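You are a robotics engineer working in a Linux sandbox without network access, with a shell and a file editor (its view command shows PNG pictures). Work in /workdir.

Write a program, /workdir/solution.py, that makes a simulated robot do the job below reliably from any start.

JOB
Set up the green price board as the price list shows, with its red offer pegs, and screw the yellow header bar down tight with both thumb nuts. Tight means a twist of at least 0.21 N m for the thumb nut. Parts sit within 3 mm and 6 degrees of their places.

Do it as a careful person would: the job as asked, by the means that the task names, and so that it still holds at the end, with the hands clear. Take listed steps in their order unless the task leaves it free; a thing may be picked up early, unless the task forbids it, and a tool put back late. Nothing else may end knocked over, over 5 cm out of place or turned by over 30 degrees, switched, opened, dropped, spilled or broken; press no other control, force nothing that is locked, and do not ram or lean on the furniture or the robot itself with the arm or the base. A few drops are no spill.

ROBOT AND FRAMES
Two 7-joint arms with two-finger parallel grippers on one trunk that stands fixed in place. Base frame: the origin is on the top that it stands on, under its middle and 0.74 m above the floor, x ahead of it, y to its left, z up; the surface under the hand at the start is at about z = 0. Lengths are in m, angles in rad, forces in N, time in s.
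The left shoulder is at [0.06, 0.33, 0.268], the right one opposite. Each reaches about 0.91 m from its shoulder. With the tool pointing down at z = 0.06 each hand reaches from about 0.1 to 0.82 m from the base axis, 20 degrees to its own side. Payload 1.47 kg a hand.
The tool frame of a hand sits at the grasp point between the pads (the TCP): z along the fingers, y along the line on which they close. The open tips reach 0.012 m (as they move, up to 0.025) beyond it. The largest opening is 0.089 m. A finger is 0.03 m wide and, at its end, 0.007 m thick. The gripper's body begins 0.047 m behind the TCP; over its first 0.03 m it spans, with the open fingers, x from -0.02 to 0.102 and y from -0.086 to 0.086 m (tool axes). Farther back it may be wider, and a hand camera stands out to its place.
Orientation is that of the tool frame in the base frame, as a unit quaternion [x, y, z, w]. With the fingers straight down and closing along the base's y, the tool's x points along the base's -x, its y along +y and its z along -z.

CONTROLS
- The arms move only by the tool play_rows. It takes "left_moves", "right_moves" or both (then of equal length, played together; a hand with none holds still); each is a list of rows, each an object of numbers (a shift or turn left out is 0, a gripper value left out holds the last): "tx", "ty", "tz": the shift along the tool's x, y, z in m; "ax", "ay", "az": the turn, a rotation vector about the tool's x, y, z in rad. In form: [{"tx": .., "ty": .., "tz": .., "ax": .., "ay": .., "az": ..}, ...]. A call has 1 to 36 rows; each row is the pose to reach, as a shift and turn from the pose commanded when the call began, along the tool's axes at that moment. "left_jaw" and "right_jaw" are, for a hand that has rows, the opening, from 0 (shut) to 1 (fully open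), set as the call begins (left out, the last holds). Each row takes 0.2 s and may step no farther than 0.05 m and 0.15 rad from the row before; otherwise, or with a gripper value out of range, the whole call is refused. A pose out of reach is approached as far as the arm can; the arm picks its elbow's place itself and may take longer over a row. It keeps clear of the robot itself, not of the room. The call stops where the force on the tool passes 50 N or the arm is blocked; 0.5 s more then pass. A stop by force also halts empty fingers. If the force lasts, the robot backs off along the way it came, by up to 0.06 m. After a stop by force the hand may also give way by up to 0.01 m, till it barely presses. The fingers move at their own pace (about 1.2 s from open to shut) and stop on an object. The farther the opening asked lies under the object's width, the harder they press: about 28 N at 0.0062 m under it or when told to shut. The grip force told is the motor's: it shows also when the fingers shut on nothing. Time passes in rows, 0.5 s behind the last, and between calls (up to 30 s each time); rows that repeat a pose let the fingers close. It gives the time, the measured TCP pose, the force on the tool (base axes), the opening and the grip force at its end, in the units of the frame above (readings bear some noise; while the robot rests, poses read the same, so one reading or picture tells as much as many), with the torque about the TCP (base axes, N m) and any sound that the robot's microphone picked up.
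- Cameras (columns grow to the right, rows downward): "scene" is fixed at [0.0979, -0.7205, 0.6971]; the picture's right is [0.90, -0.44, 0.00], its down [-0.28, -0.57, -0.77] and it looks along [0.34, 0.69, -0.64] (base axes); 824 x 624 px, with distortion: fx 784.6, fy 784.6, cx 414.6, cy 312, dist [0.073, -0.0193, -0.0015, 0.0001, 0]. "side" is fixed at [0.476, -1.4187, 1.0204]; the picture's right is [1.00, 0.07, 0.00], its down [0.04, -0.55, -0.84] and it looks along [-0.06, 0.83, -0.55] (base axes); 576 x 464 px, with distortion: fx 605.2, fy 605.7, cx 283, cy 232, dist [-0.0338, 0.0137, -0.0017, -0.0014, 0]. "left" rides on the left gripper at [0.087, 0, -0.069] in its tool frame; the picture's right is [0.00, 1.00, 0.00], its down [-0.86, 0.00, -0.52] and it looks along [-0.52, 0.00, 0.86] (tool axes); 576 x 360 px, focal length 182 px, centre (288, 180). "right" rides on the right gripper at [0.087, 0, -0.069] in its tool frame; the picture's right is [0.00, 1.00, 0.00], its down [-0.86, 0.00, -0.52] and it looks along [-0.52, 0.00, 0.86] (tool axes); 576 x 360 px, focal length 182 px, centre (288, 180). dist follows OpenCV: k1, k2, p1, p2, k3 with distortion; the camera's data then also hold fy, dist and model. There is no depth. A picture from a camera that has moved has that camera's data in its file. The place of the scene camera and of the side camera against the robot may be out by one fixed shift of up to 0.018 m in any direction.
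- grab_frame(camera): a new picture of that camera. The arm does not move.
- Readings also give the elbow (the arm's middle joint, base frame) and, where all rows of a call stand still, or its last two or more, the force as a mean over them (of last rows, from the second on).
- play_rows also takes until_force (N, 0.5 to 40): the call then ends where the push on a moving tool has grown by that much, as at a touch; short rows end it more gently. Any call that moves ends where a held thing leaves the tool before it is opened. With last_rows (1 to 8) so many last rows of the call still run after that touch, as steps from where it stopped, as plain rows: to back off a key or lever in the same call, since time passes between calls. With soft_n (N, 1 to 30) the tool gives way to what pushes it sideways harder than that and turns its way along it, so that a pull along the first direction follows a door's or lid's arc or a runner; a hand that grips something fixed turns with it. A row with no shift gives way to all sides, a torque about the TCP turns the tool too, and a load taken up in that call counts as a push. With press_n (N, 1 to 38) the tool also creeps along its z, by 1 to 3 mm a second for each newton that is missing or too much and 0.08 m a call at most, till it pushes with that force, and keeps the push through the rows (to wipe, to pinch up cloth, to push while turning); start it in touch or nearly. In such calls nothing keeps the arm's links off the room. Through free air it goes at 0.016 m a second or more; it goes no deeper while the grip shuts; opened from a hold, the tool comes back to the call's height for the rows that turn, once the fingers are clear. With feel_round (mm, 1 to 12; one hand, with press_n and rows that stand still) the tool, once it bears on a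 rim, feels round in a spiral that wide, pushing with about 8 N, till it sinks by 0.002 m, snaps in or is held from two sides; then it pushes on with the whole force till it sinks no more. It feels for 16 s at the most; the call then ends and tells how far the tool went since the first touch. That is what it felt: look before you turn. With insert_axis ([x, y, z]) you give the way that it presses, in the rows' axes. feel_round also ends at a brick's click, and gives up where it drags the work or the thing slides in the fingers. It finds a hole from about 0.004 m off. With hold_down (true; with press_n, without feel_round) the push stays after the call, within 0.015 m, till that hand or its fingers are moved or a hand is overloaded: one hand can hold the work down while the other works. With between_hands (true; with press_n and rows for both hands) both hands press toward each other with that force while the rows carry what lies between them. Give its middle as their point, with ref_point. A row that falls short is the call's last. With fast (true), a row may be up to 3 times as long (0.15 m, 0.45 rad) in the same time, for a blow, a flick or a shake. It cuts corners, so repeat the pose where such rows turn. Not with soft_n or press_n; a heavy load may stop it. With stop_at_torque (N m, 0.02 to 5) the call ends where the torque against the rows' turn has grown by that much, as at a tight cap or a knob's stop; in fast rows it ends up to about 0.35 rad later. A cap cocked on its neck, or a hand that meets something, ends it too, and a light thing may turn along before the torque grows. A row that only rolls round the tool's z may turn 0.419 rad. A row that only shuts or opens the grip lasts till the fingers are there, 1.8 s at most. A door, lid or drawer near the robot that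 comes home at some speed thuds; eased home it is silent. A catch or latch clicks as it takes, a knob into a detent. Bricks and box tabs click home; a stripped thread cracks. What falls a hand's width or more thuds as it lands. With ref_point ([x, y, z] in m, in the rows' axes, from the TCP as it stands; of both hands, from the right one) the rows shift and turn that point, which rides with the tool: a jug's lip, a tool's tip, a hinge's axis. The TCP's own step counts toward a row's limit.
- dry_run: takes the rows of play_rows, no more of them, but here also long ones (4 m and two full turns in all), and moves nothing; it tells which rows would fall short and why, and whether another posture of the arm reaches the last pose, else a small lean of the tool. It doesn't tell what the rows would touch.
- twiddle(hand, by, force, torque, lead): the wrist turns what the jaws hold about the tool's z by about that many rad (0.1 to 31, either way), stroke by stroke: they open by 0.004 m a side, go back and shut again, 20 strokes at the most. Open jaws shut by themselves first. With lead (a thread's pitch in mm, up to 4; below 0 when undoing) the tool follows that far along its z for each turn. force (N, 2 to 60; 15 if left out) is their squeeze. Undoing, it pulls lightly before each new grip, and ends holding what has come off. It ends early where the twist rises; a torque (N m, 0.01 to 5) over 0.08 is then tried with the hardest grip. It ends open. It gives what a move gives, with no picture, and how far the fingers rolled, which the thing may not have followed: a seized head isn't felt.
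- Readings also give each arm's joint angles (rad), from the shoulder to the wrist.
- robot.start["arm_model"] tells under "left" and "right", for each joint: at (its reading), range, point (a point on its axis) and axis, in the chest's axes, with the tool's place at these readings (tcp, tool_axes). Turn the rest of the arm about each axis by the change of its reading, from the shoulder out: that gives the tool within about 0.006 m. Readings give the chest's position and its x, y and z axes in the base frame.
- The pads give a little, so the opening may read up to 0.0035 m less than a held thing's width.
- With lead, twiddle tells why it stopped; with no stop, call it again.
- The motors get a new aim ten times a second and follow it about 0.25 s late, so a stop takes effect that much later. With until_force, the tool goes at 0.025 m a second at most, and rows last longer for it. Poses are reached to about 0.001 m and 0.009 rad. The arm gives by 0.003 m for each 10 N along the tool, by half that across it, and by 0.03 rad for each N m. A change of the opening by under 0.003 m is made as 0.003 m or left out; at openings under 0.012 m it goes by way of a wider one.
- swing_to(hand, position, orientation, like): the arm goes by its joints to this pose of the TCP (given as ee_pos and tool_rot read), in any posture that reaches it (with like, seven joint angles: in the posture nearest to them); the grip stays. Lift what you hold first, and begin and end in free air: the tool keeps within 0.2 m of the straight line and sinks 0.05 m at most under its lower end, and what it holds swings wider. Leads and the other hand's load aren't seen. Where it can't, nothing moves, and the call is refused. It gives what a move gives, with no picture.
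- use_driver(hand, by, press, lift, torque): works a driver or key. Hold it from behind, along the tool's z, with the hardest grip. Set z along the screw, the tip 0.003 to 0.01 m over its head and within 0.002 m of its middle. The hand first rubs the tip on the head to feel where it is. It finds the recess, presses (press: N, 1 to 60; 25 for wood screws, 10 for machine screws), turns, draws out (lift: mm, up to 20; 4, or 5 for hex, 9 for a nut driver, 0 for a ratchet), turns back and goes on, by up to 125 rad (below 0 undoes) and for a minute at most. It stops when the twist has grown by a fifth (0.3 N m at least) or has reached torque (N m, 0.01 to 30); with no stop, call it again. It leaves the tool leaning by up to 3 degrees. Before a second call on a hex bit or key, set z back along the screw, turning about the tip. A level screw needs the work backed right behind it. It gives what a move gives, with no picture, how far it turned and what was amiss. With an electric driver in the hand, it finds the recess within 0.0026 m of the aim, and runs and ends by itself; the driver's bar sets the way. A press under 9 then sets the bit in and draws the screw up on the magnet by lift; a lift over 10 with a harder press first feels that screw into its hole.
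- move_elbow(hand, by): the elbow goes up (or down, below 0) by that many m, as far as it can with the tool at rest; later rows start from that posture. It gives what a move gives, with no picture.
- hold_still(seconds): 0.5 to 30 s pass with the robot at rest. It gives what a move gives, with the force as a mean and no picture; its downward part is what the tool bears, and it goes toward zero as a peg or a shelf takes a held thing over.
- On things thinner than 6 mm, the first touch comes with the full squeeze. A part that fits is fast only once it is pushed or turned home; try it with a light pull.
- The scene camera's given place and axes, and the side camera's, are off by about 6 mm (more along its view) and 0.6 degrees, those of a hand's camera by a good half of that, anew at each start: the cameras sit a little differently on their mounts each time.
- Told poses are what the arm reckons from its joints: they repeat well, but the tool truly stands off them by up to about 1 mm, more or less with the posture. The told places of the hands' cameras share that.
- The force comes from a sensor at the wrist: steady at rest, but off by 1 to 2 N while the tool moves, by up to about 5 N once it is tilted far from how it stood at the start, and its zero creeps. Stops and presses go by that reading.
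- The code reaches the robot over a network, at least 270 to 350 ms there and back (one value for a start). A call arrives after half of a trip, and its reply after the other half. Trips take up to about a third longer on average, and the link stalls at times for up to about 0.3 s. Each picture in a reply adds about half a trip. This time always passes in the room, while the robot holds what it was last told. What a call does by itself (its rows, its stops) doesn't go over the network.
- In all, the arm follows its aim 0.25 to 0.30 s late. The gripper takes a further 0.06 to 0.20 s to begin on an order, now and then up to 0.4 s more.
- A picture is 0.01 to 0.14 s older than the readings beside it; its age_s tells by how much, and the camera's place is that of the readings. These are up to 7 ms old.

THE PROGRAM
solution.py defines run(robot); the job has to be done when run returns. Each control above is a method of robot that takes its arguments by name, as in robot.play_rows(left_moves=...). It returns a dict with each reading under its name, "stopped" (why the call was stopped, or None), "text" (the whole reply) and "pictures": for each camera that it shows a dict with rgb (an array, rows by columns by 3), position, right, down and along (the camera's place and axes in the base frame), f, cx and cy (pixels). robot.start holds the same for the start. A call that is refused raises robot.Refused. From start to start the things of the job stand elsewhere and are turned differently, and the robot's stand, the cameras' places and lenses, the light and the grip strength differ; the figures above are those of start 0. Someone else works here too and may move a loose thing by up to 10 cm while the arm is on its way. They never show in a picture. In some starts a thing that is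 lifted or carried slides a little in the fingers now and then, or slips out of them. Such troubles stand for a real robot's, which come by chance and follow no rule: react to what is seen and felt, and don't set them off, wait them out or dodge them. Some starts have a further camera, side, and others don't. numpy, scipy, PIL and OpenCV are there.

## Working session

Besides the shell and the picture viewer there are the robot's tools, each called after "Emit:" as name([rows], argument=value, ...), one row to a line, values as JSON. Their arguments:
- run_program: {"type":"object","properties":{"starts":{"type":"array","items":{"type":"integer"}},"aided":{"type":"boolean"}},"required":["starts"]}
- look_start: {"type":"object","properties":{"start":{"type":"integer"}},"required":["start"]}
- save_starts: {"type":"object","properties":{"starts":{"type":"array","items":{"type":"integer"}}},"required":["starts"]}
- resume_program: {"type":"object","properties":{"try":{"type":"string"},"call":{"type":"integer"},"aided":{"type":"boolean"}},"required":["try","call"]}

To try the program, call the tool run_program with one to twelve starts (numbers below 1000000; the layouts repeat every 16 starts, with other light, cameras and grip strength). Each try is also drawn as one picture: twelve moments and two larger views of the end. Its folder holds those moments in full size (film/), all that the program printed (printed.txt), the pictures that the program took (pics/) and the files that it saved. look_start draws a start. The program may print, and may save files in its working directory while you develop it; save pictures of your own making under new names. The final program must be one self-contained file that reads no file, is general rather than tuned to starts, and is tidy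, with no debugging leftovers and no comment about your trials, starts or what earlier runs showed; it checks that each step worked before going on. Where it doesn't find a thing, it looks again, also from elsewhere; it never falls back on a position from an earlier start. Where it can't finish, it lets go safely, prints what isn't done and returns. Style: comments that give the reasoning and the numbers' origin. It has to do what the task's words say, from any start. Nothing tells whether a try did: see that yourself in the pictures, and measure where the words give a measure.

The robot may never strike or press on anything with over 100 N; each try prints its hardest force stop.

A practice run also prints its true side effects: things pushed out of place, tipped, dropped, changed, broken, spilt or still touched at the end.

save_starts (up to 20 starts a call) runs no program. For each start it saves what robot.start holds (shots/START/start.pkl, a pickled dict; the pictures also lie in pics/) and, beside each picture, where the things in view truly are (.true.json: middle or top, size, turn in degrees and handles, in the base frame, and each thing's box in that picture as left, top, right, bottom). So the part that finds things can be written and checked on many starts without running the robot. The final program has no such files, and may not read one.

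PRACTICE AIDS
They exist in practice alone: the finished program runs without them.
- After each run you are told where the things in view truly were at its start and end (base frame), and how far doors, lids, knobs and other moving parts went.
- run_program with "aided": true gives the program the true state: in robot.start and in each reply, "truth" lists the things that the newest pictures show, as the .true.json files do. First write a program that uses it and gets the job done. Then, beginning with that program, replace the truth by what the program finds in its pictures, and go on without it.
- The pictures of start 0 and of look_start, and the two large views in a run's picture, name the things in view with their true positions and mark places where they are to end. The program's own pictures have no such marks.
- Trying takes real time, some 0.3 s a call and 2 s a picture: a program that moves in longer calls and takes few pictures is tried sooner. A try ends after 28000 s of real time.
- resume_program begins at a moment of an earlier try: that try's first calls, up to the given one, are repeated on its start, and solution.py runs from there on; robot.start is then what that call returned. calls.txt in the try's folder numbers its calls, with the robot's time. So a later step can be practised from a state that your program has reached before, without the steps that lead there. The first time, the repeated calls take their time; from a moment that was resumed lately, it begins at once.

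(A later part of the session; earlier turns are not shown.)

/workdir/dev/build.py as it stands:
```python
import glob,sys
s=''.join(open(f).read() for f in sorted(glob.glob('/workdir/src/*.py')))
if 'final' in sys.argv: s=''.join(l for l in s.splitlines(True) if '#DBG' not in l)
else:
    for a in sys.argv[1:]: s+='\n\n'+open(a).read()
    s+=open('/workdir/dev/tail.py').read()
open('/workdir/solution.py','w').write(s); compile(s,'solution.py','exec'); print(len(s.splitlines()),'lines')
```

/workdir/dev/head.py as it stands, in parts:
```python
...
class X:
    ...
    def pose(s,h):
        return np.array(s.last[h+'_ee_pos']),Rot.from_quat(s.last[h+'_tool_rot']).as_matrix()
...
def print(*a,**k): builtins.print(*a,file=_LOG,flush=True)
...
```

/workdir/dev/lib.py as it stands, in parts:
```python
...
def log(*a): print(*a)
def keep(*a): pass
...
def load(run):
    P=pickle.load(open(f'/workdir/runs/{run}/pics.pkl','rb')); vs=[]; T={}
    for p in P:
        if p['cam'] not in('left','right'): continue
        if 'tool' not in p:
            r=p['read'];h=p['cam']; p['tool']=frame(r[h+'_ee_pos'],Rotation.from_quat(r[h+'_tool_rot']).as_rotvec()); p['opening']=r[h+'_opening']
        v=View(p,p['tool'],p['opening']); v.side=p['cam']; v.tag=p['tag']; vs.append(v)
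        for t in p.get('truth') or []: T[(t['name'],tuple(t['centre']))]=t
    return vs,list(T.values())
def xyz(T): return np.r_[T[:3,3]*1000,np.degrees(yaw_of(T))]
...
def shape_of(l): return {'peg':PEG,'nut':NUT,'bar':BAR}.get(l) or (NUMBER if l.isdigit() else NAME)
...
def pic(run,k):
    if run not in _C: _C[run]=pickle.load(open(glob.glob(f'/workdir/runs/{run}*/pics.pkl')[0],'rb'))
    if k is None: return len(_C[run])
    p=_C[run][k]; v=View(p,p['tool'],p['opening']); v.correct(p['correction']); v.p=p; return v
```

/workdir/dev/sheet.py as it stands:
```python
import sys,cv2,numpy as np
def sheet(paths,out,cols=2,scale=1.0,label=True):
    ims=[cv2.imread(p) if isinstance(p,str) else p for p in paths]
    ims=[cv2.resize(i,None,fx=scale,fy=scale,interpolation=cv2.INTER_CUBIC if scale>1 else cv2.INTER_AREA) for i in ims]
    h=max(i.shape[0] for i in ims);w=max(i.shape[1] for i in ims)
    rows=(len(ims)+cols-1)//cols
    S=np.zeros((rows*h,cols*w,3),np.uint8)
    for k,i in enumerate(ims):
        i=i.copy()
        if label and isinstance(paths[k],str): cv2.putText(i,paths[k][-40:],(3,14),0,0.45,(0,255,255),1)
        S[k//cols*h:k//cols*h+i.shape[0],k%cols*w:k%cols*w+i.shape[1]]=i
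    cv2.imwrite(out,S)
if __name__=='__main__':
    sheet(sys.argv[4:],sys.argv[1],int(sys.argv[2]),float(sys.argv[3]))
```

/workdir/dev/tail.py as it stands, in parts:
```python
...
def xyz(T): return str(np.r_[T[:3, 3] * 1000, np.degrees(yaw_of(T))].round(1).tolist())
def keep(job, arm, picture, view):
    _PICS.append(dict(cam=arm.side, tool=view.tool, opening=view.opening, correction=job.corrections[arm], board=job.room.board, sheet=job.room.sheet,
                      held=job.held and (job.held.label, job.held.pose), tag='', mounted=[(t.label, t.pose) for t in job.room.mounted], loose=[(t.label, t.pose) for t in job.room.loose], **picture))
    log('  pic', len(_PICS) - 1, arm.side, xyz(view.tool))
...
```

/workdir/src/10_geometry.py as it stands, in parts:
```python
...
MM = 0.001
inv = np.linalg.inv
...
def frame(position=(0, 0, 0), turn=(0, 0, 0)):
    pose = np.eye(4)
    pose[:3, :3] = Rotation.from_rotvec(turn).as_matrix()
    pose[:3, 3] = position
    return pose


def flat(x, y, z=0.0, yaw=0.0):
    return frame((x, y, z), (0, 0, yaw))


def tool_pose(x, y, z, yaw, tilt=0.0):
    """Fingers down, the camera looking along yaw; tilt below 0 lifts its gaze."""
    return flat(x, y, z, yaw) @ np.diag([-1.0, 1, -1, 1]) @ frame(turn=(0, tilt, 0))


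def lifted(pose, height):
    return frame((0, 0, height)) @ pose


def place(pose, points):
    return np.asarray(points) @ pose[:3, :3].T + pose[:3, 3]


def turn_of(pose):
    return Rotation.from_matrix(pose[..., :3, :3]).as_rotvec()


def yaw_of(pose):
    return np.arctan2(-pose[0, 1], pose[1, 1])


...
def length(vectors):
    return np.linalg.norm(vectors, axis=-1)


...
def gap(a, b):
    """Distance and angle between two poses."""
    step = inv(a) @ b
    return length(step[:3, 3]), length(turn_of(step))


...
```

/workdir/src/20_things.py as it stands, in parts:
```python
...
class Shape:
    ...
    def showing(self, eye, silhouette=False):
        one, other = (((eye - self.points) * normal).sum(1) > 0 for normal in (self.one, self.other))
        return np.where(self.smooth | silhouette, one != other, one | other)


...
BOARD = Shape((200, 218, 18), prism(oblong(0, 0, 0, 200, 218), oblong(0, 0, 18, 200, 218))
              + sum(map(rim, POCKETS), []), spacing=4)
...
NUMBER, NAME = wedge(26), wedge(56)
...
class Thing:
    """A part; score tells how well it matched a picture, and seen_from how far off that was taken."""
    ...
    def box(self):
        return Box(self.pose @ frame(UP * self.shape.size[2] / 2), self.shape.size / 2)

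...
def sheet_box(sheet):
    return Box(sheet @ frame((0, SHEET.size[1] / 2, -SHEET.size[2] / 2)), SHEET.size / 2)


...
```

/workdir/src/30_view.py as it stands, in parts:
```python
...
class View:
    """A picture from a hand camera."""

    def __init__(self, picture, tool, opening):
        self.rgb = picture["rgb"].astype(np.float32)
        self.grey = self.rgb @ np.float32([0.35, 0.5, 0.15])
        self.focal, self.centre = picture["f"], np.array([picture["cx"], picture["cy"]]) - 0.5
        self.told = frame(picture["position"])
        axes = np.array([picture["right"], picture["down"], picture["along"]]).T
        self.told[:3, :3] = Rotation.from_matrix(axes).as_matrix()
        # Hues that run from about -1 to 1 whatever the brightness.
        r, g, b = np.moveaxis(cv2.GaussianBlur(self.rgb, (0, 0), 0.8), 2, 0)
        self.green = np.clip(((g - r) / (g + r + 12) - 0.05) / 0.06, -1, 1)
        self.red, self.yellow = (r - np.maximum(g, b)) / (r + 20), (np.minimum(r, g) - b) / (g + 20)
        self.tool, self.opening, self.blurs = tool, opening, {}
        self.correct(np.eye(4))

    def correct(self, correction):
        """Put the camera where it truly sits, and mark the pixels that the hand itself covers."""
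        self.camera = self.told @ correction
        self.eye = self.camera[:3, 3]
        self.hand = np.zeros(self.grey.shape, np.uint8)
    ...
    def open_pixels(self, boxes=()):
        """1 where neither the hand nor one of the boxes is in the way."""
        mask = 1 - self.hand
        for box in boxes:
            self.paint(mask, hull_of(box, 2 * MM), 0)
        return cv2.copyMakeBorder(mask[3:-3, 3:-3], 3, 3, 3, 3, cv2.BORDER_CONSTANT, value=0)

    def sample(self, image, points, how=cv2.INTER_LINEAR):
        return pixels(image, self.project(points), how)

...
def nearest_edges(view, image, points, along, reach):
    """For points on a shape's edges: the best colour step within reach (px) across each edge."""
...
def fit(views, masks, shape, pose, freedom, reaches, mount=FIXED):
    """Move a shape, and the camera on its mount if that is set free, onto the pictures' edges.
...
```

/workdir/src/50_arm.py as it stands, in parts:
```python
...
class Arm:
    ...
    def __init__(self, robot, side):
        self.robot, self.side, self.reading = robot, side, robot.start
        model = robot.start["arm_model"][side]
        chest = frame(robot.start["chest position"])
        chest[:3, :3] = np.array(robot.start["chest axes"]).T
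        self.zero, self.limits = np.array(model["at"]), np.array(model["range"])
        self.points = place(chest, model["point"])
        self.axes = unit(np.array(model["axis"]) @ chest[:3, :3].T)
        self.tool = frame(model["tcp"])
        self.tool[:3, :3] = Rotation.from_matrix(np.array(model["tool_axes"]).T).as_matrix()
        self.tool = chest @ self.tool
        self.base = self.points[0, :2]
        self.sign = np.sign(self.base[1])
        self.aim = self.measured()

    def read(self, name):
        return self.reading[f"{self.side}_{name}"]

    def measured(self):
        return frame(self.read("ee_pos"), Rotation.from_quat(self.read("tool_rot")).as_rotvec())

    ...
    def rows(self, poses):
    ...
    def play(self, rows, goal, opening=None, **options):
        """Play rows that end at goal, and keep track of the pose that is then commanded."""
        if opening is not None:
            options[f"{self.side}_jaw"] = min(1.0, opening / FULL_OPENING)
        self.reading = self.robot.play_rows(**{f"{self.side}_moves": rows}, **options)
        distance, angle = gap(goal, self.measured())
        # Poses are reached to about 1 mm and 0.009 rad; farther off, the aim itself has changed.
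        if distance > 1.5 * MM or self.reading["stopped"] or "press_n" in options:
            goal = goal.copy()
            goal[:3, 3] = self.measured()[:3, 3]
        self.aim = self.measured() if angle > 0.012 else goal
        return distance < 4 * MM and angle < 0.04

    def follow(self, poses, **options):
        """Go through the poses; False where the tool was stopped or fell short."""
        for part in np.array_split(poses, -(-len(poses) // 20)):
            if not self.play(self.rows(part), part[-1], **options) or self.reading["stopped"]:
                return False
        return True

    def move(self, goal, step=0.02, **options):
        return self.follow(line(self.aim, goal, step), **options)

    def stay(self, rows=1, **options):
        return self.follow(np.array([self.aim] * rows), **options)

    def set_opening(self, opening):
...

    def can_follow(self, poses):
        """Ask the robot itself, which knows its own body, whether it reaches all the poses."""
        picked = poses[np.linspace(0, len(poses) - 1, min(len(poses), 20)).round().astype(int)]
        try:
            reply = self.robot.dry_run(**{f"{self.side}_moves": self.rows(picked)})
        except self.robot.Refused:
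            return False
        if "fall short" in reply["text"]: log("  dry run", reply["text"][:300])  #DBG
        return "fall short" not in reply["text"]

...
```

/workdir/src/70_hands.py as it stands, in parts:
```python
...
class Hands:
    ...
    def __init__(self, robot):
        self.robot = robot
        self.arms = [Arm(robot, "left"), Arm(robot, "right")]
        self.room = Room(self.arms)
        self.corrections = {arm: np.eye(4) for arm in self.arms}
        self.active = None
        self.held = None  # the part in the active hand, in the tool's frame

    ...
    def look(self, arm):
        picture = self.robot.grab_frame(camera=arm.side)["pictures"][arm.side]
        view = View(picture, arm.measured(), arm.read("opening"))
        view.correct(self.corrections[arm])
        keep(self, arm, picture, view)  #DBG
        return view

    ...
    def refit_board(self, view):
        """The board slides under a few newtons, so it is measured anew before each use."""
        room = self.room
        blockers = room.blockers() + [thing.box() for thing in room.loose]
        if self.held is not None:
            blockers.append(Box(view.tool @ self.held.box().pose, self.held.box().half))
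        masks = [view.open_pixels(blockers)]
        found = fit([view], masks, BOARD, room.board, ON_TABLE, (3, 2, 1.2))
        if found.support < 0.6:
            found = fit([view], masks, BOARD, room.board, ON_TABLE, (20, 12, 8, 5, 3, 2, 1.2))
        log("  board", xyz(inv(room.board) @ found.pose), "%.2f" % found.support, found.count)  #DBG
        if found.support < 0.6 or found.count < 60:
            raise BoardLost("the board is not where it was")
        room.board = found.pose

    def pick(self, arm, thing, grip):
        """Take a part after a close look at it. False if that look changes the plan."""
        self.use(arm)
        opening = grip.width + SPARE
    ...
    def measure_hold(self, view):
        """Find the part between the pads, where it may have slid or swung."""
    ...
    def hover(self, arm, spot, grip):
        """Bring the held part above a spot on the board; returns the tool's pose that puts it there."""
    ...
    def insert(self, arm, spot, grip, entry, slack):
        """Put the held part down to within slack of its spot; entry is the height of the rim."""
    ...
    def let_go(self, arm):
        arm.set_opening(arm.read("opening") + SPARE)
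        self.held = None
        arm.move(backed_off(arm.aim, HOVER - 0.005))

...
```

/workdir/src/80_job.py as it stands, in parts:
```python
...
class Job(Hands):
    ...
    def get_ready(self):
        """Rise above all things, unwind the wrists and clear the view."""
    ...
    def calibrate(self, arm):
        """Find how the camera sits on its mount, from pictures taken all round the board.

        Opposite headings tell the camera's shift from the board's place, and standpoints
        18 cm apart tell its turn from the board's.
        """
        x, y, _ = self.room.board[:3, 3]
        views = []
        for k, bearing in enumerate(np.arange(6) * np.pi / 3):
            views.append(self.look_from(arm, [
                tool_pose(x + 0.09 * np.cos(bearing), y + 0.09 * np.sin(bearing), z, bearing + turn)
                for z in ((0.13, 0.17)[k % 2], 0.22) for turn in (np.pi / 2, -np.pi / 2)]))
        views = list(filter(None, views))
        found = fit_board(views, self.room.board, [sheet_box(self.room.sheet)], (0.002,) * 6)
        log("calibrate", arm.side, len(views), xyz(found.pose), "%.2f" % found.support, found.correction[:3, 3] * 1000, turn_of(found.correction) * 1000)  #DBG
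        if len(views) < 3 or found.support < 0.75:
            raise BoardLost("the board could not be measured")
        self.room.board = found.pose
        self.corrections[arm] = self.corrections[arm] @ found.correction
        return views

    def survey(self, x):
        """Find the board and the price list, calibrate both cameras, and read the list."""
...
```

```bash
cd /workdir && python - <<'E'
import re
def sub(f,a,b):
    s=open(f).read(); assert s.count(a)==1,(f,a,s.count(a)); open(f,'w').write(s.replace(a,b))
f='src/30_view.py'
sub(f,'''    def __init__(self, picture, tool, opening):
        self.rgb''','''    def __init__(self, picture, tool, opening, mount):
        self.rgb''')
sub(f,'''        self.told = frame(picture["position"])
        axes = np.array([picture["right"], picture["down"], picture["along"]]).T
        self.told[:3, :3] = Rotation.from_matrix(axes).as_matrix()
''','')
sub(f,'''        self.correct(np.eye(4))

    def correct(self, correction):
        """Put the camera where it truly sits, and mark the pixels that the hand itself covers."""
        self.camera = self.told @ correction
''','''        self.seat(mount)

    def seat(self, mount):
        """Put the camera at its pose on the tool, and mark the pixels that the hand itself covers."""
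        self.camera = self.tool @ mount
''')
f='src/10_geometry.py'
sub(f,'''def flat(x, y''','''def from_axes(position, axes):
    return frame(position, Rotation.from_matrix(np.transpose(axes)).as_rotvec())


def flat(x, y''')
f='src/50_arm.py'
sub(f,'''        chest = frame(robot.start["chest position"])
        chest[:3, :3] = np.array(robot.start["chest axes"]).T
''','''        chest = from_axes(robot.start["chest position"], robot.start["chest axes"])
''')
sub(f,'''        self.tool = frame(model["tcp"])
        self.tool[:3, :3] = Rotation.from_matrix(np.array(model["tool_axes"]).T).as_matrix()
        self.tool = chest @ self.tool
''','''        self.tool = chest @ from_axes(model["tcp"], model["tool_axes"])
''')
sub(f,'''        self.aim = self.measured()

''','''        self.aim = self.measured()
        camera = robot.start["pictures"][side]
        self.mount = inv(self.aim) @ from_axes(camera["position"], [camera[way] for way in ("right", "down", "along")])

''')
sub(f,'''        distance, angle = gap(goal, self.measured())
        # Poses are reached to about 1 mm and 0.009 rad; farther off, the aim itself has changed.
        if distance > 1.5 * MM or self.reading["stopped"] or "press_n" in options:
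            goal = goal.copy()
            goal[:3, 3] = self.measured()[:3, 3]
        self.aim = self.measured() if angle > 0.012 else goal
        return distance < 4 * MM and angle < 0.04
''','''        # The tool goes in steps of about 1 mm and 0.009 rad, so a smaller miss is half chance;
        # a larger one means that the commanded pose itself is no longer the goal.
        miss = inv(goal) @ self.measured()
        shift, turn = miss[:3, 3], turn_of(miss)
        self.aim = goal @ frame(np.where(np.abs(shift) > MM, shift, shift / 2),
                                np.where(np.abs(turn) > 0.009, turn, turn / 2))
        return length(shift) < 4 * MM and length(turn) < 0.04
''')
sub(f,'''        """Go through the poses; False where the tool was stopped or fell short."""
''','''        """Go through the poses and settle; False where the tool was stopped or fell short."""
        poses = np.concatenate([poses, poses[-1:]])
''')
sub(f,'''    def stay(self, rows=1, **options):
        return self.follow(np.array([self.aim] * rows), **options)
''','''    def stay(self, rows=1, **options):
        return self.play([{"tx": 0.0}] * rows, self.aim, **options)
''')
sub(f,'''    def can_follow(''','''    def look(self):
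        picture = self.robot.grab_frame(camera=self.side)["pictures"][self.side]
        return View(picture, self.measured(), self.read("opening"), self.mount)

    def can_follow(''')
f='src/70_hands.py'
sub(f,'''        self.corrections = {arm: np.eye(4) for arm in self.arms}
''','')
sub(f,'''        picture = self.robot.grab_frame(camera=arm.side)["pictures"][arm.side]
        view = View(picture, arm.measured(), arm.read("opening"))
        view.correct(self.corrections[arm])
        keep(self, arm, picture, view)  #DBG
''','''        view = arm.look()
        keep(self, arm, view)  #DBG
''')
sub(f,'''        room.board = found.pose

''','''        room.board = found.pose
        # From one posture to the next, the arm's reckoning is out by up to 1 mm and 0.006 rad.
        return fit([view], masks, BOARD, room.board, (MM,) * 3 + (0.005,) * 3, (2, 1.2)).pose

''')
f='src/80_job.py'
sub(f,'''        self.corrections[arm] = self.corrections[arm] @ found.correction''','''        arm.mount = arm.mount @ found.correction''')
sub(f,'view.correct(self.corrections[arm])','view.seat(arm.mount)')
sub(f,'[sheet_box(self.room.sheet)], (0.002,) * 6)','[sheet_box(self.room.sheet)], (0.004,) * 6)')
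f='dev/tail.py'
sub(f,"def keep(job, arm, picture, view):","def keep(job, arm, view):")
sub(f,"correction=job.corrections[arm],","mount=arm.mount,")
sub(f,"**picture))","rgb=view.rgb.astype(np.uint8), f=view.focal, cx=view.centre[0]+.5, cy=view.centre[1]+.5))")
f='dev/lib.py'
sub(f,"v=View(p,p['tool'],p['opening']); v.correct(p['correction']); v.p=p; return v","v=View(p,p['tool'],p['opening'],p['mount'] if 'mount' in p else inv(p['tool'])@from_axes(p['position'],[p['right'],p['down'],p['along']])@p['correction']); v.p=p; return v")
sub(f,"v=View(p,p['tool'],p['opening']); v.side","v=View(p,p['tool'],p['opening'],inv(p['tool'])@from_axes(p['position'],[p['right'],p['down'],p['along']])); v.correct=lambda C,v=v,m=inv(v.tool)@v.camera:v.seat(m@C); v.side")
E
cat > exp/window.py <<'E'
import json
def run(robot):
    J=Job(robot); J.get_ready(); J.survey(.36); room=J.room; rng=np.random.default_rng(0); out=[]
    blocks=J.steps[0]
    for n in range(4):
        slots=[s for s in blocks if (s.shape is NAME)==(n==1)]
        plans=list(J.plans(slots,True))
        if not plans: continue
        plan=min(plans,key=lambda p:p.cost+(2*(p.arm is J.active) if n>=2 else 0)); arm,slot=plan.arm,plan.slot
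        log('plan',slot.label,arm.side)
        if not J.pick(arm,plan.thing,plan.grip): continue
        J.hover(arm,plan.spot,plan.grip); top=arm.aim.copy(); first=J.held.pose.copy()
        for k,(dx,dy) in enumerate([(0,0),(-.5,0),(.5,0),(-1,0),(1,0),(-1.5,0),(1.5,0),(0,-.5),(0,.5),(0,-1),(0,1),(0,0)]):
            view=J.look(arm); B=J.refit_board(view); J.measure_hold(view)
            goal=B@plan.spot@inv(J.held.pose); goal=tool_pose(*goal[:3,3],yaw_of(goal))
            g=goal@frame((dx*MM,dy*MM,0))
            arm.move(lifted(g,.011)); a=inv(goal)@arm.measured()
            arm.move(lifted(g,-.002),step=3*MM,until_force=4); b=inv(goal)@arm.measured(); fb=arm.read('force')
            arm.stay(5,press_n=6); c=inv(goal)@arm.measured()
            log('TRY',len(_PICS)-1,slot.label,arm.side,(dx,dy),'above',xyz(a),'touch',xyz(b),'press',xyz(c),arm.read('force'),'held',xyz(inv(first)@J.held.pose),'B',xyz(inv(room.board)@B))
            if k==0: log(arm.reading['stopped'])
            if k==11 and c[2,3]<-.002: arm.stay(2,press_n=8,feel_round=2); log('feel',xyz(inv(goal)@arm.measured()))
            if k<11: arm.move(lifted(arm.aim,.012)); arm.move(top)
        J.let_go(arm); room.mounted.append(Thing(slot.label,slot.shape,slot.spot)); blocks[:]=[s for s in blocks if s is not slot]
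        J.refit_board(J.look(arm))
E
python dev/build.py exp/window.py
```

```text
1448 lines
```

Emit:
run_program(starts=[8,5])

```text
start 8: the program ran to its end; ended at 276 s after 142 calls; force stops 0; side effects: none; picture: runs/023_start8/film.png
truly, at the start (base frame, m): price board middle [0.286, 0.022, 0.023], turned 5.0 degrees; pine name block middle [0.304, -0.154, 0.016], turned -95.0 degrees; number one block middle [0.349, 0.234, 0.016], turned -80.0 degrees; number two block middle [0.314, 0.354, 0.016], turned -58.0 degrees; number zero block middle [0.404, 0.174, 0.016], turned -98.0 degrees; offer peg middle [0.068, -0.082, 0.012], turned -153.0 degrees; softener name block middle [0.437, -0.063, 0.016], turned -84.0 degrees; number one block middle [0.296, 0.199, 0.016], turned -88.0 degrees; number seven block middle [0.13, 0.045, 0.016], turned -101.0 degrees; number five block middle [0.408, 0.262, 0.016], turned -100.0 degrees; drink mix name block middle [0.218, -0.165, 0.016], turned -56.0 degrees; number three block middle [0.22, 0.185, 0.016], turned -73.0 degrees; number four block middle [0.354, 0.18, 0.016], turned -94.0 degrees; number nine block middle [0.136, 0.131, 0.016], turned -73.0 degrees; offer peg middle [0.353, -0.217, 0.012], turned -98.0 degrees; header bar middle [0.432, -0.242, 0.006], turned -84.0 degrees
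truly, at the end (base frame, m): price board middle [0.286, 0.022, 0.023], turned 5.0 degrees; pine name block middle [0.304, -0.154, 0.016], turned -95.0 degrees; number one block middle [0.349, 0.234, 0.016], turned -80.0 degrees; number two block middle [0.282, 0.041, 0.031], turned -141.0 degrees; number zero block middle [0.404, 0.174, 0.016], turned -98.0 degrees; offer peg middle [0.068, -0.082, 0.012], turned -153.0 degrees; softener name block middle [0.437, -0.063, 0.016], turned -84.0 degrees; number one block middle [0.296, 0.199, 0.016], turned -88.0 degrees; number seven block middle [0.13, 0.045, 0.016], turned -101.0 degrees; number five block middle [0.408, 0.262, 0.016], turned -100.0 degrees; drink mix name block middle [0.218, -0.165, 0.016], turned -56.0 degrees; number three block middle [0.22, 0.185, 0.016], turned -73.0 degrees; number four block middle [0.354, 0.18, 0.016], turned -94.0 degrees; number nine block middle [0.136, 0.131, 0.016], turned -73.0 degrees; offer peg middle [0.353, -0.217, 0.012], turned -98.0 degrees; header bar middle [0.432, -0.242, 0.006], turned -84.0 degrees
EXC  B=J.refit_board(view); J.measure_hold(view)
                                             ~~~~~~~~~~~~~~^^^^^^
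  File "solution.py", line 1132, in measure_hold
    raise Trouble(f"the {self.held.label} is not in the hand as it should be")
<run_path>.Trouble: the 2 is not in the hand as it should be

start 5: the program ran to its end; ended at 686 s after 405 calls; force stops 0; side effects: none; picture: runs/023_start5/film.png
truly, at the start (base frame, m): price board middle [0.396, 0.005, 0.023], turned -89.0 degrees; pine name block middle [0.316, -0.161, 0.016], turned -91.0 degrees; number one block middle [0.414, 0.251, 0.016], turned -104.0 degrees; number two block middle [0.25, 0.336, 0.016], turned -123.0 degrees; number zero block middle [0.46, 0.165, 0.016], turned -80.0 degrees; offer peg middle [0.217, -0.335, 0.012], turned 178.0 degrees; softener name block middle [0.421, -0.156, 0.016], turned -75.0 degrees; number one block middle [0.198, 0.06, 0.016], turned -87.0 degrees; number seven block middle [0.214, 0.143, 0.016], turned -106.0 degrees; number five block middle [0.505, 0.243, 0.016], turned -88.0 degrees; drink mix name block middle [0.213, -0.15, 0.016], turned -105.0 degrees; number three block middle [0.331, 0.314, 0.016], turned -111.0 degrees; number four block middle [0.329, 0.188, 0.016], turned -115.0 degrees; number nine block middle [0.229, 0.214, 0.016], turned -71.0 degrees; offer peg middle [0.144, 0.057, 0.012], turned -169.0 degrees; header bar middle [0.337, -0.24, 0.006], turned -179.0 degrees
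truly, at the end (base frame, m): price board middle [0.396, 0.004, 0.023], turned -89.0 degrees; pine name block middle [0.316, -0.161, 0.016], turned -91.0 degrees; number one block middle [0.414, 0.251, 0.016], turned -104.0 degrees; number two block middle [0.25, 0.336, 0.016], turned -123.0 degrees; number zero block middle [0.46, 0.165, 0.016], turned -80.0 degrees; offer peg middle [0.217, -0.335, 0.012], turned 178.0 degrees; softener name block middle [0.421, -0.156, 0.016], turned -75.0 degrees; number one block middle [0.198, 0.06, 0.016], turned -87.0 degrees; number seven block middle [0.367, -0.015, 0.027], turned -89.0 degrees; number five block middle [0.367, -0.046, 0.027], turned -89.0 degrees; drink mix name block middle [0.313, 0.065, 0.027], turned -89.0 degrees; number three block middle [0.331, 0.314, 0.016], turned -111.0 degrees; number four block middle [0.315, -0.016, 0.027], turned -89.0 degrees; number nine block middle [0.229, 0.214, 0.016], turned -71.0 degrees; offer peg middle [0.144, 0.057, 0.012], turned -169.0 degrees; header bar middle [0.337, -0.24, 0.006], turned -179.0 degrees
```

```bash
cd /workdir && for s in 8 5; do grep -E "TRY|plan|calib|feel|stopped|grip|Trouble" runs/023_start$s/log.txt | tr -d ',' | cut -c1-230; done
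```

```text
calibrate right 5 [286.2 21.4 -0.0 5.3] 0.97 [-3.3 -1.   3.2] [ 1.4 -2.8 -2.2]
calibrate left 5 [287.1 22.6 0.0 5.6] 0.94 [ 3.2 -2.6 -6.6] [ 3.3 -6.5 -6.4]
plan 2 left
  grip 0.03 [0.0 0.2 -0.6 0.1] None
TRY 18 2 left (0 0) above [0.4 -0.1 -10.7 -0.2] touch [0.3 -0.0 -6.3 -0.2] press [1.6 0.9 -6.5 -0.2] [0.2 -0.3 3.7] held [-0.1 -0.0 -0.1 -0.0] B [0.1 0.1 0.5 0.0]
TRY 19 2 left (-0.5 0) above [-1.2 0.0 -11.1 0.2] touch [-1.5 -0.5 0.6 0.1] press [-1.5 -0.2 0.7 0.1] [-2.2 1.2 5.8] held [-0.2 -0.1 -0.3 0.0] B [0.1 0.0 0.3 0.0]
TRY 20 2 left (0.5 0) above [0.1 0.2 -10.9 0.1] touch [0.3 -0.7 -6.2 -0.0] press [1.2 0.4 -6.0 -0.2] [-1.2 -0.3 4.5] held [-0.4 -0.0 -0.4 0.0] B [0.2 0.2 0.7 0.0]
TRY 21 2 left (-1 0) above [-1.4 0.3 -11.0 -0.1] touch [-1.7 0.4 -4.5 -0.1] press [-1.5 0.8 0.9 -0.0] [-3.3 0.9 7.8] held [-0.5 -0.0 -0.5 0.1] B [0.1 0.0 0.5 0.0]
TRY 22 2 left (1 0) above [0.6 -0.3 -11.1 -0.3] touch [1.4 -0.4 -6.0 -0.2] press [1.6 0.3 -5.7 0.2] [-0.2 1.4 6.3] held [-0.6 -0.0 -0.6 0.2] B [0.1 0.1 0.7 0.0]
TRY 23 2 left (-1.5 0) above [-1.8 0.4 -10.7 -0.3] touch [-2.1 -0.2 1.0 0.2] press [-2.0 0.1 1.1 0.2] [-1.8 1.7 5.7] held [-0.6 -0.1 -0.7 0.2] B [0.1 0.1 0.5 0.0]
TRY 24 2 left (1.5 0) above [1.3 -0.4 -10.1 0.1] touch [1.3 0.1 -5.8 0.1] press [1.9 0.7 -5.7 0.1] [-1.3 1.1 6.8] held [-0.7 0.0 -0.8 0.3] B [0.1 0.1 0.5 0.0]
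TRY 25 2 left (0 -0.5) above [-0.3 -0.8 -11.2 -0.4] touch [-0.1 -0.8 -6.0 -0.1] press [0.5 -0.4 -5.7 -0.0] [-1.2 -0.1 4.6] held [-0.7 -0.1 -0.8 0.3] B [0.1 0.1 0.5 0.0]
TRY 26 2 left (0 0.5) above [1.4 0.6 -21.9 -0.1] touch [1.4 0.5 -21.3 -0.1] press [2.7 0.7 -19.5 -0.1] [4.5 2.1 4.1] held [-0.8 -0.0 -0.9 0.3] B [0.2 0.2 0.7 0.0]
    raise Trouble(f"the {self.held.label} is not in the hand as it should be")
<run_path>.Trouble: the 2 is not in the hand as it should be
calibrate right 4 [396.0 4.7 0.0 -89.4] 0.91 [-2.5 -1.6 -1. ] [ -0.7   0.3 -12.2]
calibrate left 4 [396.2 4.5 0.0 -89.1] 0.96 [ 1.5 -3.7  0.4] [-5.3  1.6  2.9]
plan 7 left
  grip 0.03 [0.2 0.8 0.2 -0.1] None
TRY 16 7 left (0 0) above [0.6 0.2 -11.1 0.2] touch [-1.0 -0.5 -4.2 0.1] press [-1.1 -0.5 -3.8 -0.1] [-0.7 3.2 5.0] held [-0.5 0.0 -0.4 0.2] B [0.1 0.1 0.7 -0.0]
TRY 17 7 left (-0.5 0) above [-0.5 0.4 -11.3 -0.1] touch [-1.6 -0.4 1.5 0.3] press [-1.5 -0.5 1.6 0.3] [-1.6 2.4 5.1] held [-0.8 0.0 -0.6 0.3] B [-0.0 0.0 0.5 -0.0]
TRY 18 7 left (0.5 0) above [0.6 0.4 -10.3 -0.0] touch [1.1 0.1 -5.0 -0.0] press [1.7 -0.3 -5.0 -0.0] [-0.4 0.4 5.9] held [-1.0 0.0 -0.8 0.4] B [0.1 0.1 0.7 -0.0]
TRY 19 7 left (-1 0) above [-1.4 0.1 -11.1 -0.1] touch [-2.1 -0.1 -3.3 -0.1] press [-2.0 -0.1 -3.2 -0.1] [-1.0 3.0 5.0] held [-1.2 0.0 -0.9 0.4] B [0.0 0.1 0.5 -0.0]
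TRY 20 7 left (1 0) above [1.2 0.2 -10.8 -0.2] touch [1.3 -0.5 -4.8 -0.1] press [1.8 -1.0 -4.6 -0.1] [-0.2 0.5 6.1] held [-1.3 0.1 -1.0 0.4] B [0.1 0.1 0.7 -0.0]
TRY 21 7 left (-1.5 0) above [-1.4 -0.1 -11.3 -0.0] touch [-2.3 0.5 1.9 -0.0] press [-2.2 0.3 2.1 -0.1] [-1.3 1.6 5.6] held [-1.3 0.1 -1.0 0.5] B [0.1 0.0 0.3 -0.0]
TRY 22 7 left (1.5 0) above [1.9 0.4 -10.6 -0.1] touch [1.3 -0.6 -4.8 -0.1] press [2.2 -1.0 -4.6 -0.1] [-0.5 0.5 6.3] held [-1.4 0.1 -1.1 0.5] B [0.0 0.1 0.5 -0.0]
TRY 23 7 left (0 -0.5) above [0.1 -0.1 -11.0 -0.1] touch [0.1 -0.7 -4.8 -0.1] press [1.2 -1.2 -4.6 -0.0] [-0.1 -0.4 4.3] held [-1.5 0.1 -1.1 0.5] B [0.1 0.1 0.7 0.0]
TRY 24 7 left (0 0.5) above [-0.9 0.5 -10.9 -0.1] touch [-0.5 0.3 -5.0 -0.1] press [0.6 -0.6 -5.1 0.0] [-1.3 0.1 6.3] held [-1.5 0.1 -1.1 0.5] B [-0.0 0.0 0.4 -0.0]
TRY 25 7 left (0 -1) above [-0.3 -1.0 -11.0 0.0] touch [0.2 -1.1 -5.0 0.2] press [0.7 -1.7 -4.7 0.1] [-1.2 1.2 8.1] held [-1.5 0.1 -1.1 0.5] B [0.0 0.1 0.4 -0.0]
TRY 26 7 left (0 1) above [0.2 1.4 -10.8 0.1] touch [0.6 1.2 -4.8 0.1] press [1.5 0.5 -4.7 0.1] [-0.6 0.1 5.9] held [-1.5 0.1 -1.1 0.5] B [0.0 0.1 0.5 -0.0]
TRY 27 7 left (0 0) above [0.1 -0.1 -10.6 -0.3] touch [-0.1 0.4 -4.9 -0.3] press [0.7 -0.4 -4.8 -0.3] [0.4 -0.2 4.5] held [-1.5 0.1 -1.1 0.5] B [0.1 0.1 0.8 -0.0]
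feel [-3.1 0.5 2.0 -0.3]
plan drink mix left
  grip 0.03 [-0.6 -0.1 -0.2 0.2] None
TRY 31 drink mix left (0 0) above [0.2 0.4 -11.0 0.0] touch [-0.2 0.2 -5.0 -0.1] press [-0.5 0.2 0.6 0.0] [-2.4 1.9 8.5] held [-0.2 -0.0 -0.2 0.1] B [0.0 -0.1 0.4 0.0]
TRY 32 drink mix left (-0.5 0) above [-0.5 0.5 -11.1 0.4] touch [-0.7 -0.0 0.9 -0.1] press [-0.7 -0.2 1.0 -0.3] [-1.7 1.4 6.4] held [-0.3 -0.1 -0.2 0.2] B [0.1 -0.2 0.5 0.0]
TRY 33 drink mix left (0.5 0) above [0.2 0.4 -10.3 -0.1] touch [-0.3 0.2 -4.6 -0.1] press [-0.5 -0.2 1.4 -0.3] [-0.6 4.1 3.4] held [-0.4 -0.0 -0.3 0.2] B [0.1 -0.2 0.5 0.1]
TRY 34 drink mix left (-1 0) above [-1.1 0.2 -10.8 -0.0] touch [-0.5 0.0 0.6 -0.0] press [-0.3 -0.2 0.7 -0.0] [-1.2 0.6 5.9] held [-0.4 -0.0 -0.3 0.2] B [0.0 -0.1 0.2 0.0]
TRY 35 drink mix left (1 0) above [1.2 -0.3 -11.1 -0.2] touch [1.3 0.0 -6.1 -0.2] press [1.7 -0.7 -6.2 -0.1] [-0.4 -0.2 5.0] held [-0.4 -0.0 -0.3 0.2] B [0.0 -0.1 0.3 0.0]
TRY 36 drink mix left (-1.5 0) above [-1.7 0.8 -10.8 -0.1] touch [-1.5 0.1 1.2 -0.1] press [-1.4 -0.1 1.2 -0.1] [-0.7 -0.3 4.0] held [-0.5 -0.0 -0.4 0.3] B [0.0 -0.2 0.4 0.1]
TRY 37 drink mix left (1.5 0) above [1.6 0.2 -10.5 -0.1] touch [1.7 -0.4 -6.2 -0.1] press [2.5 -0.8 -6.1 0.2] [-1.7 1.1 7.9] held [-0.5 -0.0 -0.4 0.3] B [0.1 -0.1 0.4 -0.0]
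TRY 38 drink mix left (0 -0.5) above [-0.6 -0.4 -10.7 -0.1] touch [-0.7 -0.1 -4.1 -0.2] press [-0.8 0.1 1.3 -0.0] [-3.1 2.0 4.9] held [-0.6 -0.0 -0.4 0.3] B [0.2 -0.2 0.7 0.0]
TRY 39 drink mix left (0 0.5) above [0.1 0.8 -10.5 -0.4] touch [-0.7 0.6 0.7 0.1] press [-0.7 0.4 0.8 0.1] [-0.9 0.7 4.4] held [-0.6 -0.0 -0.4 0.3] B [0.1 -0.2 0.7 -0.0]
TRY 40 drink mix left (0 -1) above [0.4 -1.1 -10.9 -0.2] touch [0.0 -1.4 -5.9 0.2] press [0.5 -2.1 -5.6 0.2] [-0.7 0.3 5.0] held [-0.6 -0.0 -0.4 0.2] B [0.1 -0.2 0.6 -0.0]
TRY 41 drink mix left (0 1) above [-0.8 1.2 -11.1 0.1] touch [-0.4 0.5 -4.2 -0.0] press [-0.4 0.4 1.2 -0.1] [1.0 2.8 5.0] held [-0.6 -0.0 -0.4 0.2] B [0.2 -0.2 0.6 -0.0]
TRY 42 drink mix left (0 0) above [-0.1 -0.4 -10.7 -0.0] touch [-0.7 -0.5 -4.3 -0.0] press [-0.6 -0.5 -4.2 -0.1] [-0.4 2.7 5.5] held [-0.6 -0.0 -0.4 0.2] B [0.1 -0.2 0.8 0.0]
feel [-1.5 0.3 1.3 -0.0]
plan 5 left
  grip 0.03 [-0.0 -0.2 -0.2 0.1] None
TRY 46 5 left (0 0) above [-0.3 -0.5 -11.1 -0.1] touch [0.5 -0.6 -6.6 -0.0] press [0.9 -0.9 -6.5 -0.0] [0.0 -0.1 5.6] held [-0.5 0.0 -0.4 0.2] B [-0.1 0.0 0.2 -0.0]
TRY 47 5 left (-0.5 0) above [-0.8 0.3 -11.1 -0.0] touch [-1.0 -0.3 1.4 -0.2] press [-1.0 -0.3 1.5 -0.2] [-1.4 2.0 5.3] held [-0.8 0.0 -0.7 0.4] B [0.1 0.1 0.6 0.0]
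TRY 48 5 left (0.5 0) above [0.5 0.0 -10.7 -0.1] touch [0.7 -0.5 -5.3 -0.1] press [1.2 -0.9 -5.1 -0.1] [-0.2 0.2 5.7] held [-1.1 0.0 -0.9 0.4] B [0.1 0.1 0.8 -0.0]
TRY 49 5 left (-1 0) above [-1.2 0.2 -11.0 0.4] touch [-1.8 -0.3 -3.7 -0.2] press [-1.7 -0.2 -3.6 -0.2] [-0.8 2.7 5.2] held [-1.2 0.1 -1.0 0.4] B [0.1 0.1 0.7 -0.0]
TRY 50 5 left (1 0) above [0.8 0.4 -10.2 -0.2] touch [0.9 -0.4 -5.0 0.3] press [1.9 -0.8 -4.9 0.3] [0.2 0.2 5.8] held [-1.4 0.1 -1.1 0.4] B [0.1 0.1 0.6 -0.0]
TRY 51 5 left (-1.5 0) above [-1.5 0.1 -10.9 -0.1] touch [-1.8 -0.2 -3.9 -0.1] press [-1.7 -0.2 2.0 -0.1] [-2.2 2.4 7.7] held [-1.5 0.1 -1.1 0.5] B [0.1 0.1 0.6 -0.0]
TRY 52 5 left (1.5 0) above [1.4 0.0 -11.1 -0.1] touch [2.0 -0.1 -5.2 -0.1] press [2.5 -1.1 -5.0 -0.1] [0.3 -1.1 4.8] held [-1.5 0.1 -1.2 0.5] B [0.0 0.1 0.6 -0.0]
TRY 53 5 left (0 -0.5) above [-0.1 0.4 -11.1 0.0] touch [0.0 -0.5 -5.2 0.0] press [0.5 -0.8 -5.1 0.0] [-0.1 0.0 4.3] held [-1.6 0.1 -1.2 0.5] B [0.0 0.1 0.6 -0.0]
TRY 54 5 left (0 0.5) above [-0.2 0.9 -11.1 -0.3] touch [0.3 0.7 -5.0 -0.3] press [0.8 0.2 -4.9 -0.3] [-0.1 0.4 6.2] held [-1.6 0.1 -1.2 0.5] B [0.1 0.1 0.7 -0.0]
TRY 55 5 left (0 -1) above [-0.6 -1.5 -10.9 -0.3] touch [0.5 -1.2 -4.6 0.3] press [0.7 -1.5 -4.5 0.2] [0.4 0.2 6.0] held [-1.7 0.1 -1.2 0.4] B [0.1 0.1 0.7 -0.0]
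TRY 56 5 left (0 1) above [-0.5 1.0 -10.8 -0.1] touch [0.0 0.7 -4.9 -0.1] press [0.5 0.5 -4.8 -0.1] [0.4 -0.2 4.4] held [-1.7 0.1 -1.2 0.4] B [0.1 0.1 0.7 -0.0]
TRY 57 5 left (0 0) above [-0.3 0.1 -10.6 0.2] touch [-0.3 -0.3 -4.8 0.2] press [0.8 -0.8 -4.6 0.2] [0.3 0.0 4.4] held [-1.7 0.1 -1.2 0.4] B [0.1 0.1 1.0 0.0]
feel [-3.0 -0.3 2.5 -0.1]
plan 4 left
  grip 0.03 [0.2 0.3 0.5 -0.4] None
TRY 61 4 left (0 0) above [0.0 -0.1 -10.6 0.0] touch [0.3 -0.5 -5.6 0.0] press [0.4 -0.5 -5.5 0.0] [-0.2 -0.2 5.0] held [-0.3 -0.0 -0.3 0.1] B [-0.0 -0.2 0.6 0.0]
TRY 62 4 left (-0.5 0) above [-0.7 0.5 -11.7 -0.2] touch [-1.1 -0.3 -4.8 -0.2] press [-1.3 -0.5 -4.3 -0.2] [-0.7 3.3 6.1] held [-0.5 -0.0 -0.4 0.3] B [-0.0 -0.1 0.3 0.0]
TRY 63 4 left (0.5 0) above [1.0 -0.2 -11.4 -0.2] touch [0.8 -0.1 -5.1 -0.2] press [1.6 -0.6 -4.9 -0.2] [-0.8 -0.5 4.8] held [-0.6 -0.0 -0.5 0.3] B [0.1 -0.3 0.7 0.0]
TRY 64 4 left (-1 0) above [-1.3 0.6 -10.9 0.4] touch [-1.8 0.5 -3.1 0.4] press [-1.9 0.2 2.0 0.1] [0.1 2.8 2.6] held [-0.6 -0.0 -0.6 0.3] B [0.1 -0.3 0.8 0.0]
TRY 65 4 left (1 0) above [1.2 0.4 -10.6 -0.1] touch [1.2 0.2 -4.6 -0.3] press [1.5 -0.7 -4.8 -0.1] [-0.8 -0.1 5.5] held [-0.7 0.0 -0.6 0.3] B [0.1 -0.3 0.7 0.1]
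TRY 66 4 left (-1.5 0) above [-1.7 -0.2 -11.0 -0.3] touch [-1.9 -0.1 1.9 0.2] press [-1.8 -0.1 2.0 0.1] [-1.4 1.6 5.9] held [-0.7 0.0 -0.6 0.3] B [0.0 -0.3 0.6 0.0]
TRY 67 4 left (1.5 0) above [1.5 0.0 -10.7 0.2] touch [1.7 -0.6 -5.3 0.2] press [2.2 -0.9 -5.2 0.2] [-0.5 0.6 5.9] held [-0.7 0.0 -0.6 0.2] B [-0.0 -0.2 0.4 0.0]
TRY 68 4 left (0 -0.5) above [0.0 -0.7 -11.2 -0.3] touch [0.3 -1.0 -4.8 -0.3] press [0.7 -1.4 -4.8 -0.3] [0.4 -0.2 5.4] held [-0.7 0.0 -0.6 0.2] B [0.0 -0.3 0.7 0.0]
TRY 69 4 left (0 0.5) above [0.0 0.8 -10.8 0.2] touch [-1.6 0.2 -3.4 -0.0] press [-1.6 -0.0 -1.9 -0.0] [0.0 3.8 2.0] held [-0.7 0.0 -0.5 0.2] B [0.1 -0.3 0.8 0.0]
TRY 70 4 left (0 -1) above [0.2 -1.0 -10.5 -0.1] touch [0.0 -1.1 -4.7 -0.1] press [0.9 -1.7 -5.1 -0.1] [0.4 0.2 5.1] held [-0.7 0.0 -0.5 0.3] B [0.1 -0.4 0.9 0.1]
TRY 71 4 left (0 1) above [-0.1 1.8 -10.7 -0.1] touch [-0.2 1.0 -4.9 -0.1] press [0.8 0.4 -4.8 -0.1] [-0.1 0.8 7.4] held [-0.7 0.0 -0.5 0.3] B [0.1 -0.3 0.8 0.1]
TRY 72 4 left (0 0) above [-0.2 0.1 -10.8 -0.1] touch [0.4 -0.2 -5.1 -0.1] press [1.1 -0.8 -5.0 0.0] [-1.5 0.3 7.2] held [-0.7 0.0 -0.5 0.3] B [0.0 -0.3 0.7 0.0]
feel [-2.7 -0.4 2.0 -0.1]
```

```bash
cd /workdir && grep -E "in hand" runs/023_start5/log.txt | awk 'NR%13==1' ; grep "in hand" runs/023_start8/log.txt | head -1; cat > /tmp/a.py <<'E'
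import sys; sys.path.insert(0,'/workdir/dev')
from lib import *
for run in ('023_start5','023_start8'):
  n=pic(run,None); last={}
  for k in range(n): last[pic(run,k).p['cam']]=pic(run,k).p['mount']
  B=pic(run,15).p['board']; S=pic(run,15).p['sheet']
  for k in list(range(0,18)):
    v=pic(run,k); p=v.p
    if p['cam']!='left': continue
    v.seat(last[p['cam']])
    bl=[sheet_box(S)]
    if p['held']: bl.append(Thing('',shape_of(p['held'][0]),v.tool@p['held'][1]).box())
    m=v.open_pixels(bl)
    g=fit([v],[m],BOARD,B,(.01,)*3+(.02,)*3,(3,2,1.2,1.2))
    if g.count<200: continue
    e=g.pose@inv(B); c=place(e,B[:3,3])-B[:3,3]; R=v.tool[:3,:3]
    print(k,xyz(v.tool).round(0),'sup %.2f %d'%(g.support,g.count),'shift tool',c@R*1000,'turn tool',turn_of(e)@R*1000)
E
python /tmp/a.py
```

```text
  in hand [-0.4, -0.4, -0.6, 0.2] 0.87 99
  in hand [-0.0, -0.4, -0.2, 0.3] 0.81 129
  in hand [-0.4, -0.4, -0.6, 0.2] 0.84 99
  in hand [-1.1, -0.3, -0.5, 0.1] 1.00 99
  in hand [0.0, -0.1, -0.2, -0.0] 0.93 99
0 [360. 280. 309. -90.] sup 0.92 666 shift tool [-0.97  1.06 -0.37] turn tool [ 1.31 -6.43 -0.25]
1 [360.  -0. 310. -90.] sup 1.00 604 shift tool [-0.79 -0.32 -0.72] turn tool [ 3.58 -3.07  0.28]
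10 [ 351.   84.  129. -150.] sup 0.99 600 shift tool [-0.02  0.01  0.46] turn tool [ 2.12 -6.93  0.59]
11 [306.   6. 170. -90.] sup 0.97 553 shift tool [-0.27 -0.16 -0.27] turn tool [ 2.46 -5.31  1.17]
12 [351. -73. 130. -30.] sup 1.00 588 shift tool [-0.05  0.01 -0.2 ] turn tool [ 0.53 -1.56  0.18]
13 [442. -73. 220.  30.] sup 0.96 666 shift tool [ 0.16 -0.03 -0.3 ] turn tool [ 1.44 -2.62  0.74]
14 [214. 143. 100.  74.] sup 1.00 317 shift tool [-0.69 -0.04 -0.63] turn tool [ 2.28 -1.99  1.47]
15 [367. -15. 105.  91.] sup 0.96 424 shift tool [-0.49  0.66 -0.71] turn tool [-0.7  -5.05  2.12]
16 [367. -15. 105.  91.] sup 0.97 424 shift tool [-0.51  0.61 -0.71] turn tool [-1.01 -5.42  1.99]
17 [366. -15. 105.  91.] sup 0.98 426 shift tool [-0.65  0.6  -0.55] turn tool [ 2.47 -5.09  1.74]
0 [359. 280. 310. -90.] sup 0.96 720 shift tool [0.71 0.47 1.63] turn tool [ 4.92 -0.34 -6.45]
1 [360.   0. 311. -90.] sup 0.99 604 shift tool [ 0.91  0.43 -0.48] turn tool [-2.06  3.88 -8.73]
11 [332. 100. 170. 150.] sup 1.00 665 shift tool [ 0.08 -1.58  0.2 ] turn tool [ 4.8   1.19 -5.17]
12 [ 242.  100.  130. -150.] sup 0.92 613 shift tool [ 1.4  -0.71  0.07] turn tool [ 2.92 -0.07 -5.61]
13 [197.  21. 170. -90.] sup 0.99 604 shift tool [ 1.2   1.51 -0.34] turn tool [-2.73  1.69 -5.51]
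14 [242. -56. 130. -30.] sup 0.98 627 shift tool [-0.37  1.36 -0.34] turn tool [-2.49  0.02 -4.46]
15 [332. -56. 170.  30.] sup 0.98 648 shift tool [-0.96  0.54  0.07] turn tool [-0.43 -1.48 -7.09]
17 [ 304.   46.  104. -174.] sup 0.98 527 shift tool [ 0.37 -0.73 -0.55] turn tool [ 4.76  1.77 -5.14]
```

```bash
cd /workdir && cat > /tmp/a.py <<'E'
import sys; sys.path.insert(0,'/workdir/dev')
from lib import *
from scipy.optimize import least_squares
for run in ('023_start5','023_start8'):
 for side in ('left','right'):
  n=pic(run,None); last={}
  for k in range(n): last[pic(run,k).p['cam']]=pic(run,k).p['mount']
  B=pic(run,17).p['board']; S=pic(run,17).p['sheet']; D=[]
  for k in list(range(0,19)):
    v=pic(run,k); p=v.p
    if p['cam']!=side: continue
    v.seat(last[p['cam']]); bl=[sheet_box(S)]
    if p['held']: bl.append(Thing('',shape_of(p['held'][0]),v.tool@p['held'][1]).box())
    m=v.open_pixels(bl); g=fit([v],[m],BOARD,B,(.01,)*3+(.02,)*3,(3,2,1.2,1.2))
    if g.count<300: continue
    use=BOARD.showing(place(inv(g.pose),v.eye))&(v.sample(m,place(g.pose,BOARD.points),0)>0)
    uv,nr,st=nearest_edges(v,v.rgb,place(g.pose,BOARD.points[use]),BOARD.along[use]@g.pose[:3,:3].T,1.2); ok=st>4
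    D.append((v,inv(v.camera)@g.pose,BOARD.points[use][ok],uv[ok],nr[ok],k))
  def res(x,parts=False):
    out=[]
    for i,(v,T,P,uv,nr,k) in enumerate(D):
        s=place(T@frame(x[6+6*i:9+6*i]*1e-3,x[9+6*i:12+6*i]*1e-3),P*(1+x[4]*1e-3,1,1)); q=s[:,:2]/s[:,2:]
        q=q*(1+x[3]*1e-3*(q**2).sum(1,keepdims=True))
        out.append(((uv-q*v.focal*(1+x[0]*1e-3)-v.centre-x[1:3])*nr).sum(1))
    return out if parts else np.r_[np.concatenate(out),x[5]]
  x0=np.zeros(6+6*len(D)); r=least_squares(res,x0,loss='cauchy',f_scale=.3)
  print(run,side,len(D),'f,cx,cy,k1,aspect',r.x[:5],'rms %.3f -> %.3f'%(np.median(np.abs(res(x0))),np.median(np.abs(res(r.x)))))
  if side=='left':
    # residual by edge family, in mm outward
    R=res(x0,True); rows=[]
    for (v,T,P,uv,nr,k),e in zip(D,R):
        outer=(np.abs(P[:,0])>.0995)|(np.abs(P[:,1])>.1085)
        rows.append((k,np.median(np.abs(e[outer])),np.median(np.abs(e[~outer]))))
    print(np.array(rows).T)
E
python /tmp/a.py
```

```text
023_start5 left 11 f,cx,cy,k1,aspect [ 0.53 -0.03 -0.19  0.54  0.77] rms 0.144 -> 0.141
[[ 0.    1.   10.   11.   12.   13.   14.   15.   16.   17.   18.  ]
 [ 0.19  0.16  0.12  0.2   0.14  0.16  0.1   0.14  0.14  0.09  0.13]
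 [ 0.24  0.2   0.11  0.18  0.11  0.09  0.16  0.12  0.13  0.13  0.15]]
023_start5 right 6 f,cx,cy,k1,aspect [-35.35  -0.73  -0.85  -0.39  -6.19] rms 0.254 -> 0.236
023_start8 left 9 f,cx,cy,k1,aspect [-13.92  -0.1   -1.64   2.61   1.14] rms 0.174 -> 0.170
[[ 0.    1.   11.   12.   13.   14.   15.   17.   18.  ]
 [ 0.21  0.11  0.1   0.19  0.11  0.19  0.16  0.11  0.11]
 [ 0.15  0.12  0.22  0.23  0.22  0.29  0.15  0.25  0.26]]
023_start8 right 7 f,cx,cy,k1,aspect [-16.68   0.08  -1.69   1.82  -0.31] rms 0.212 -> 0.164
```

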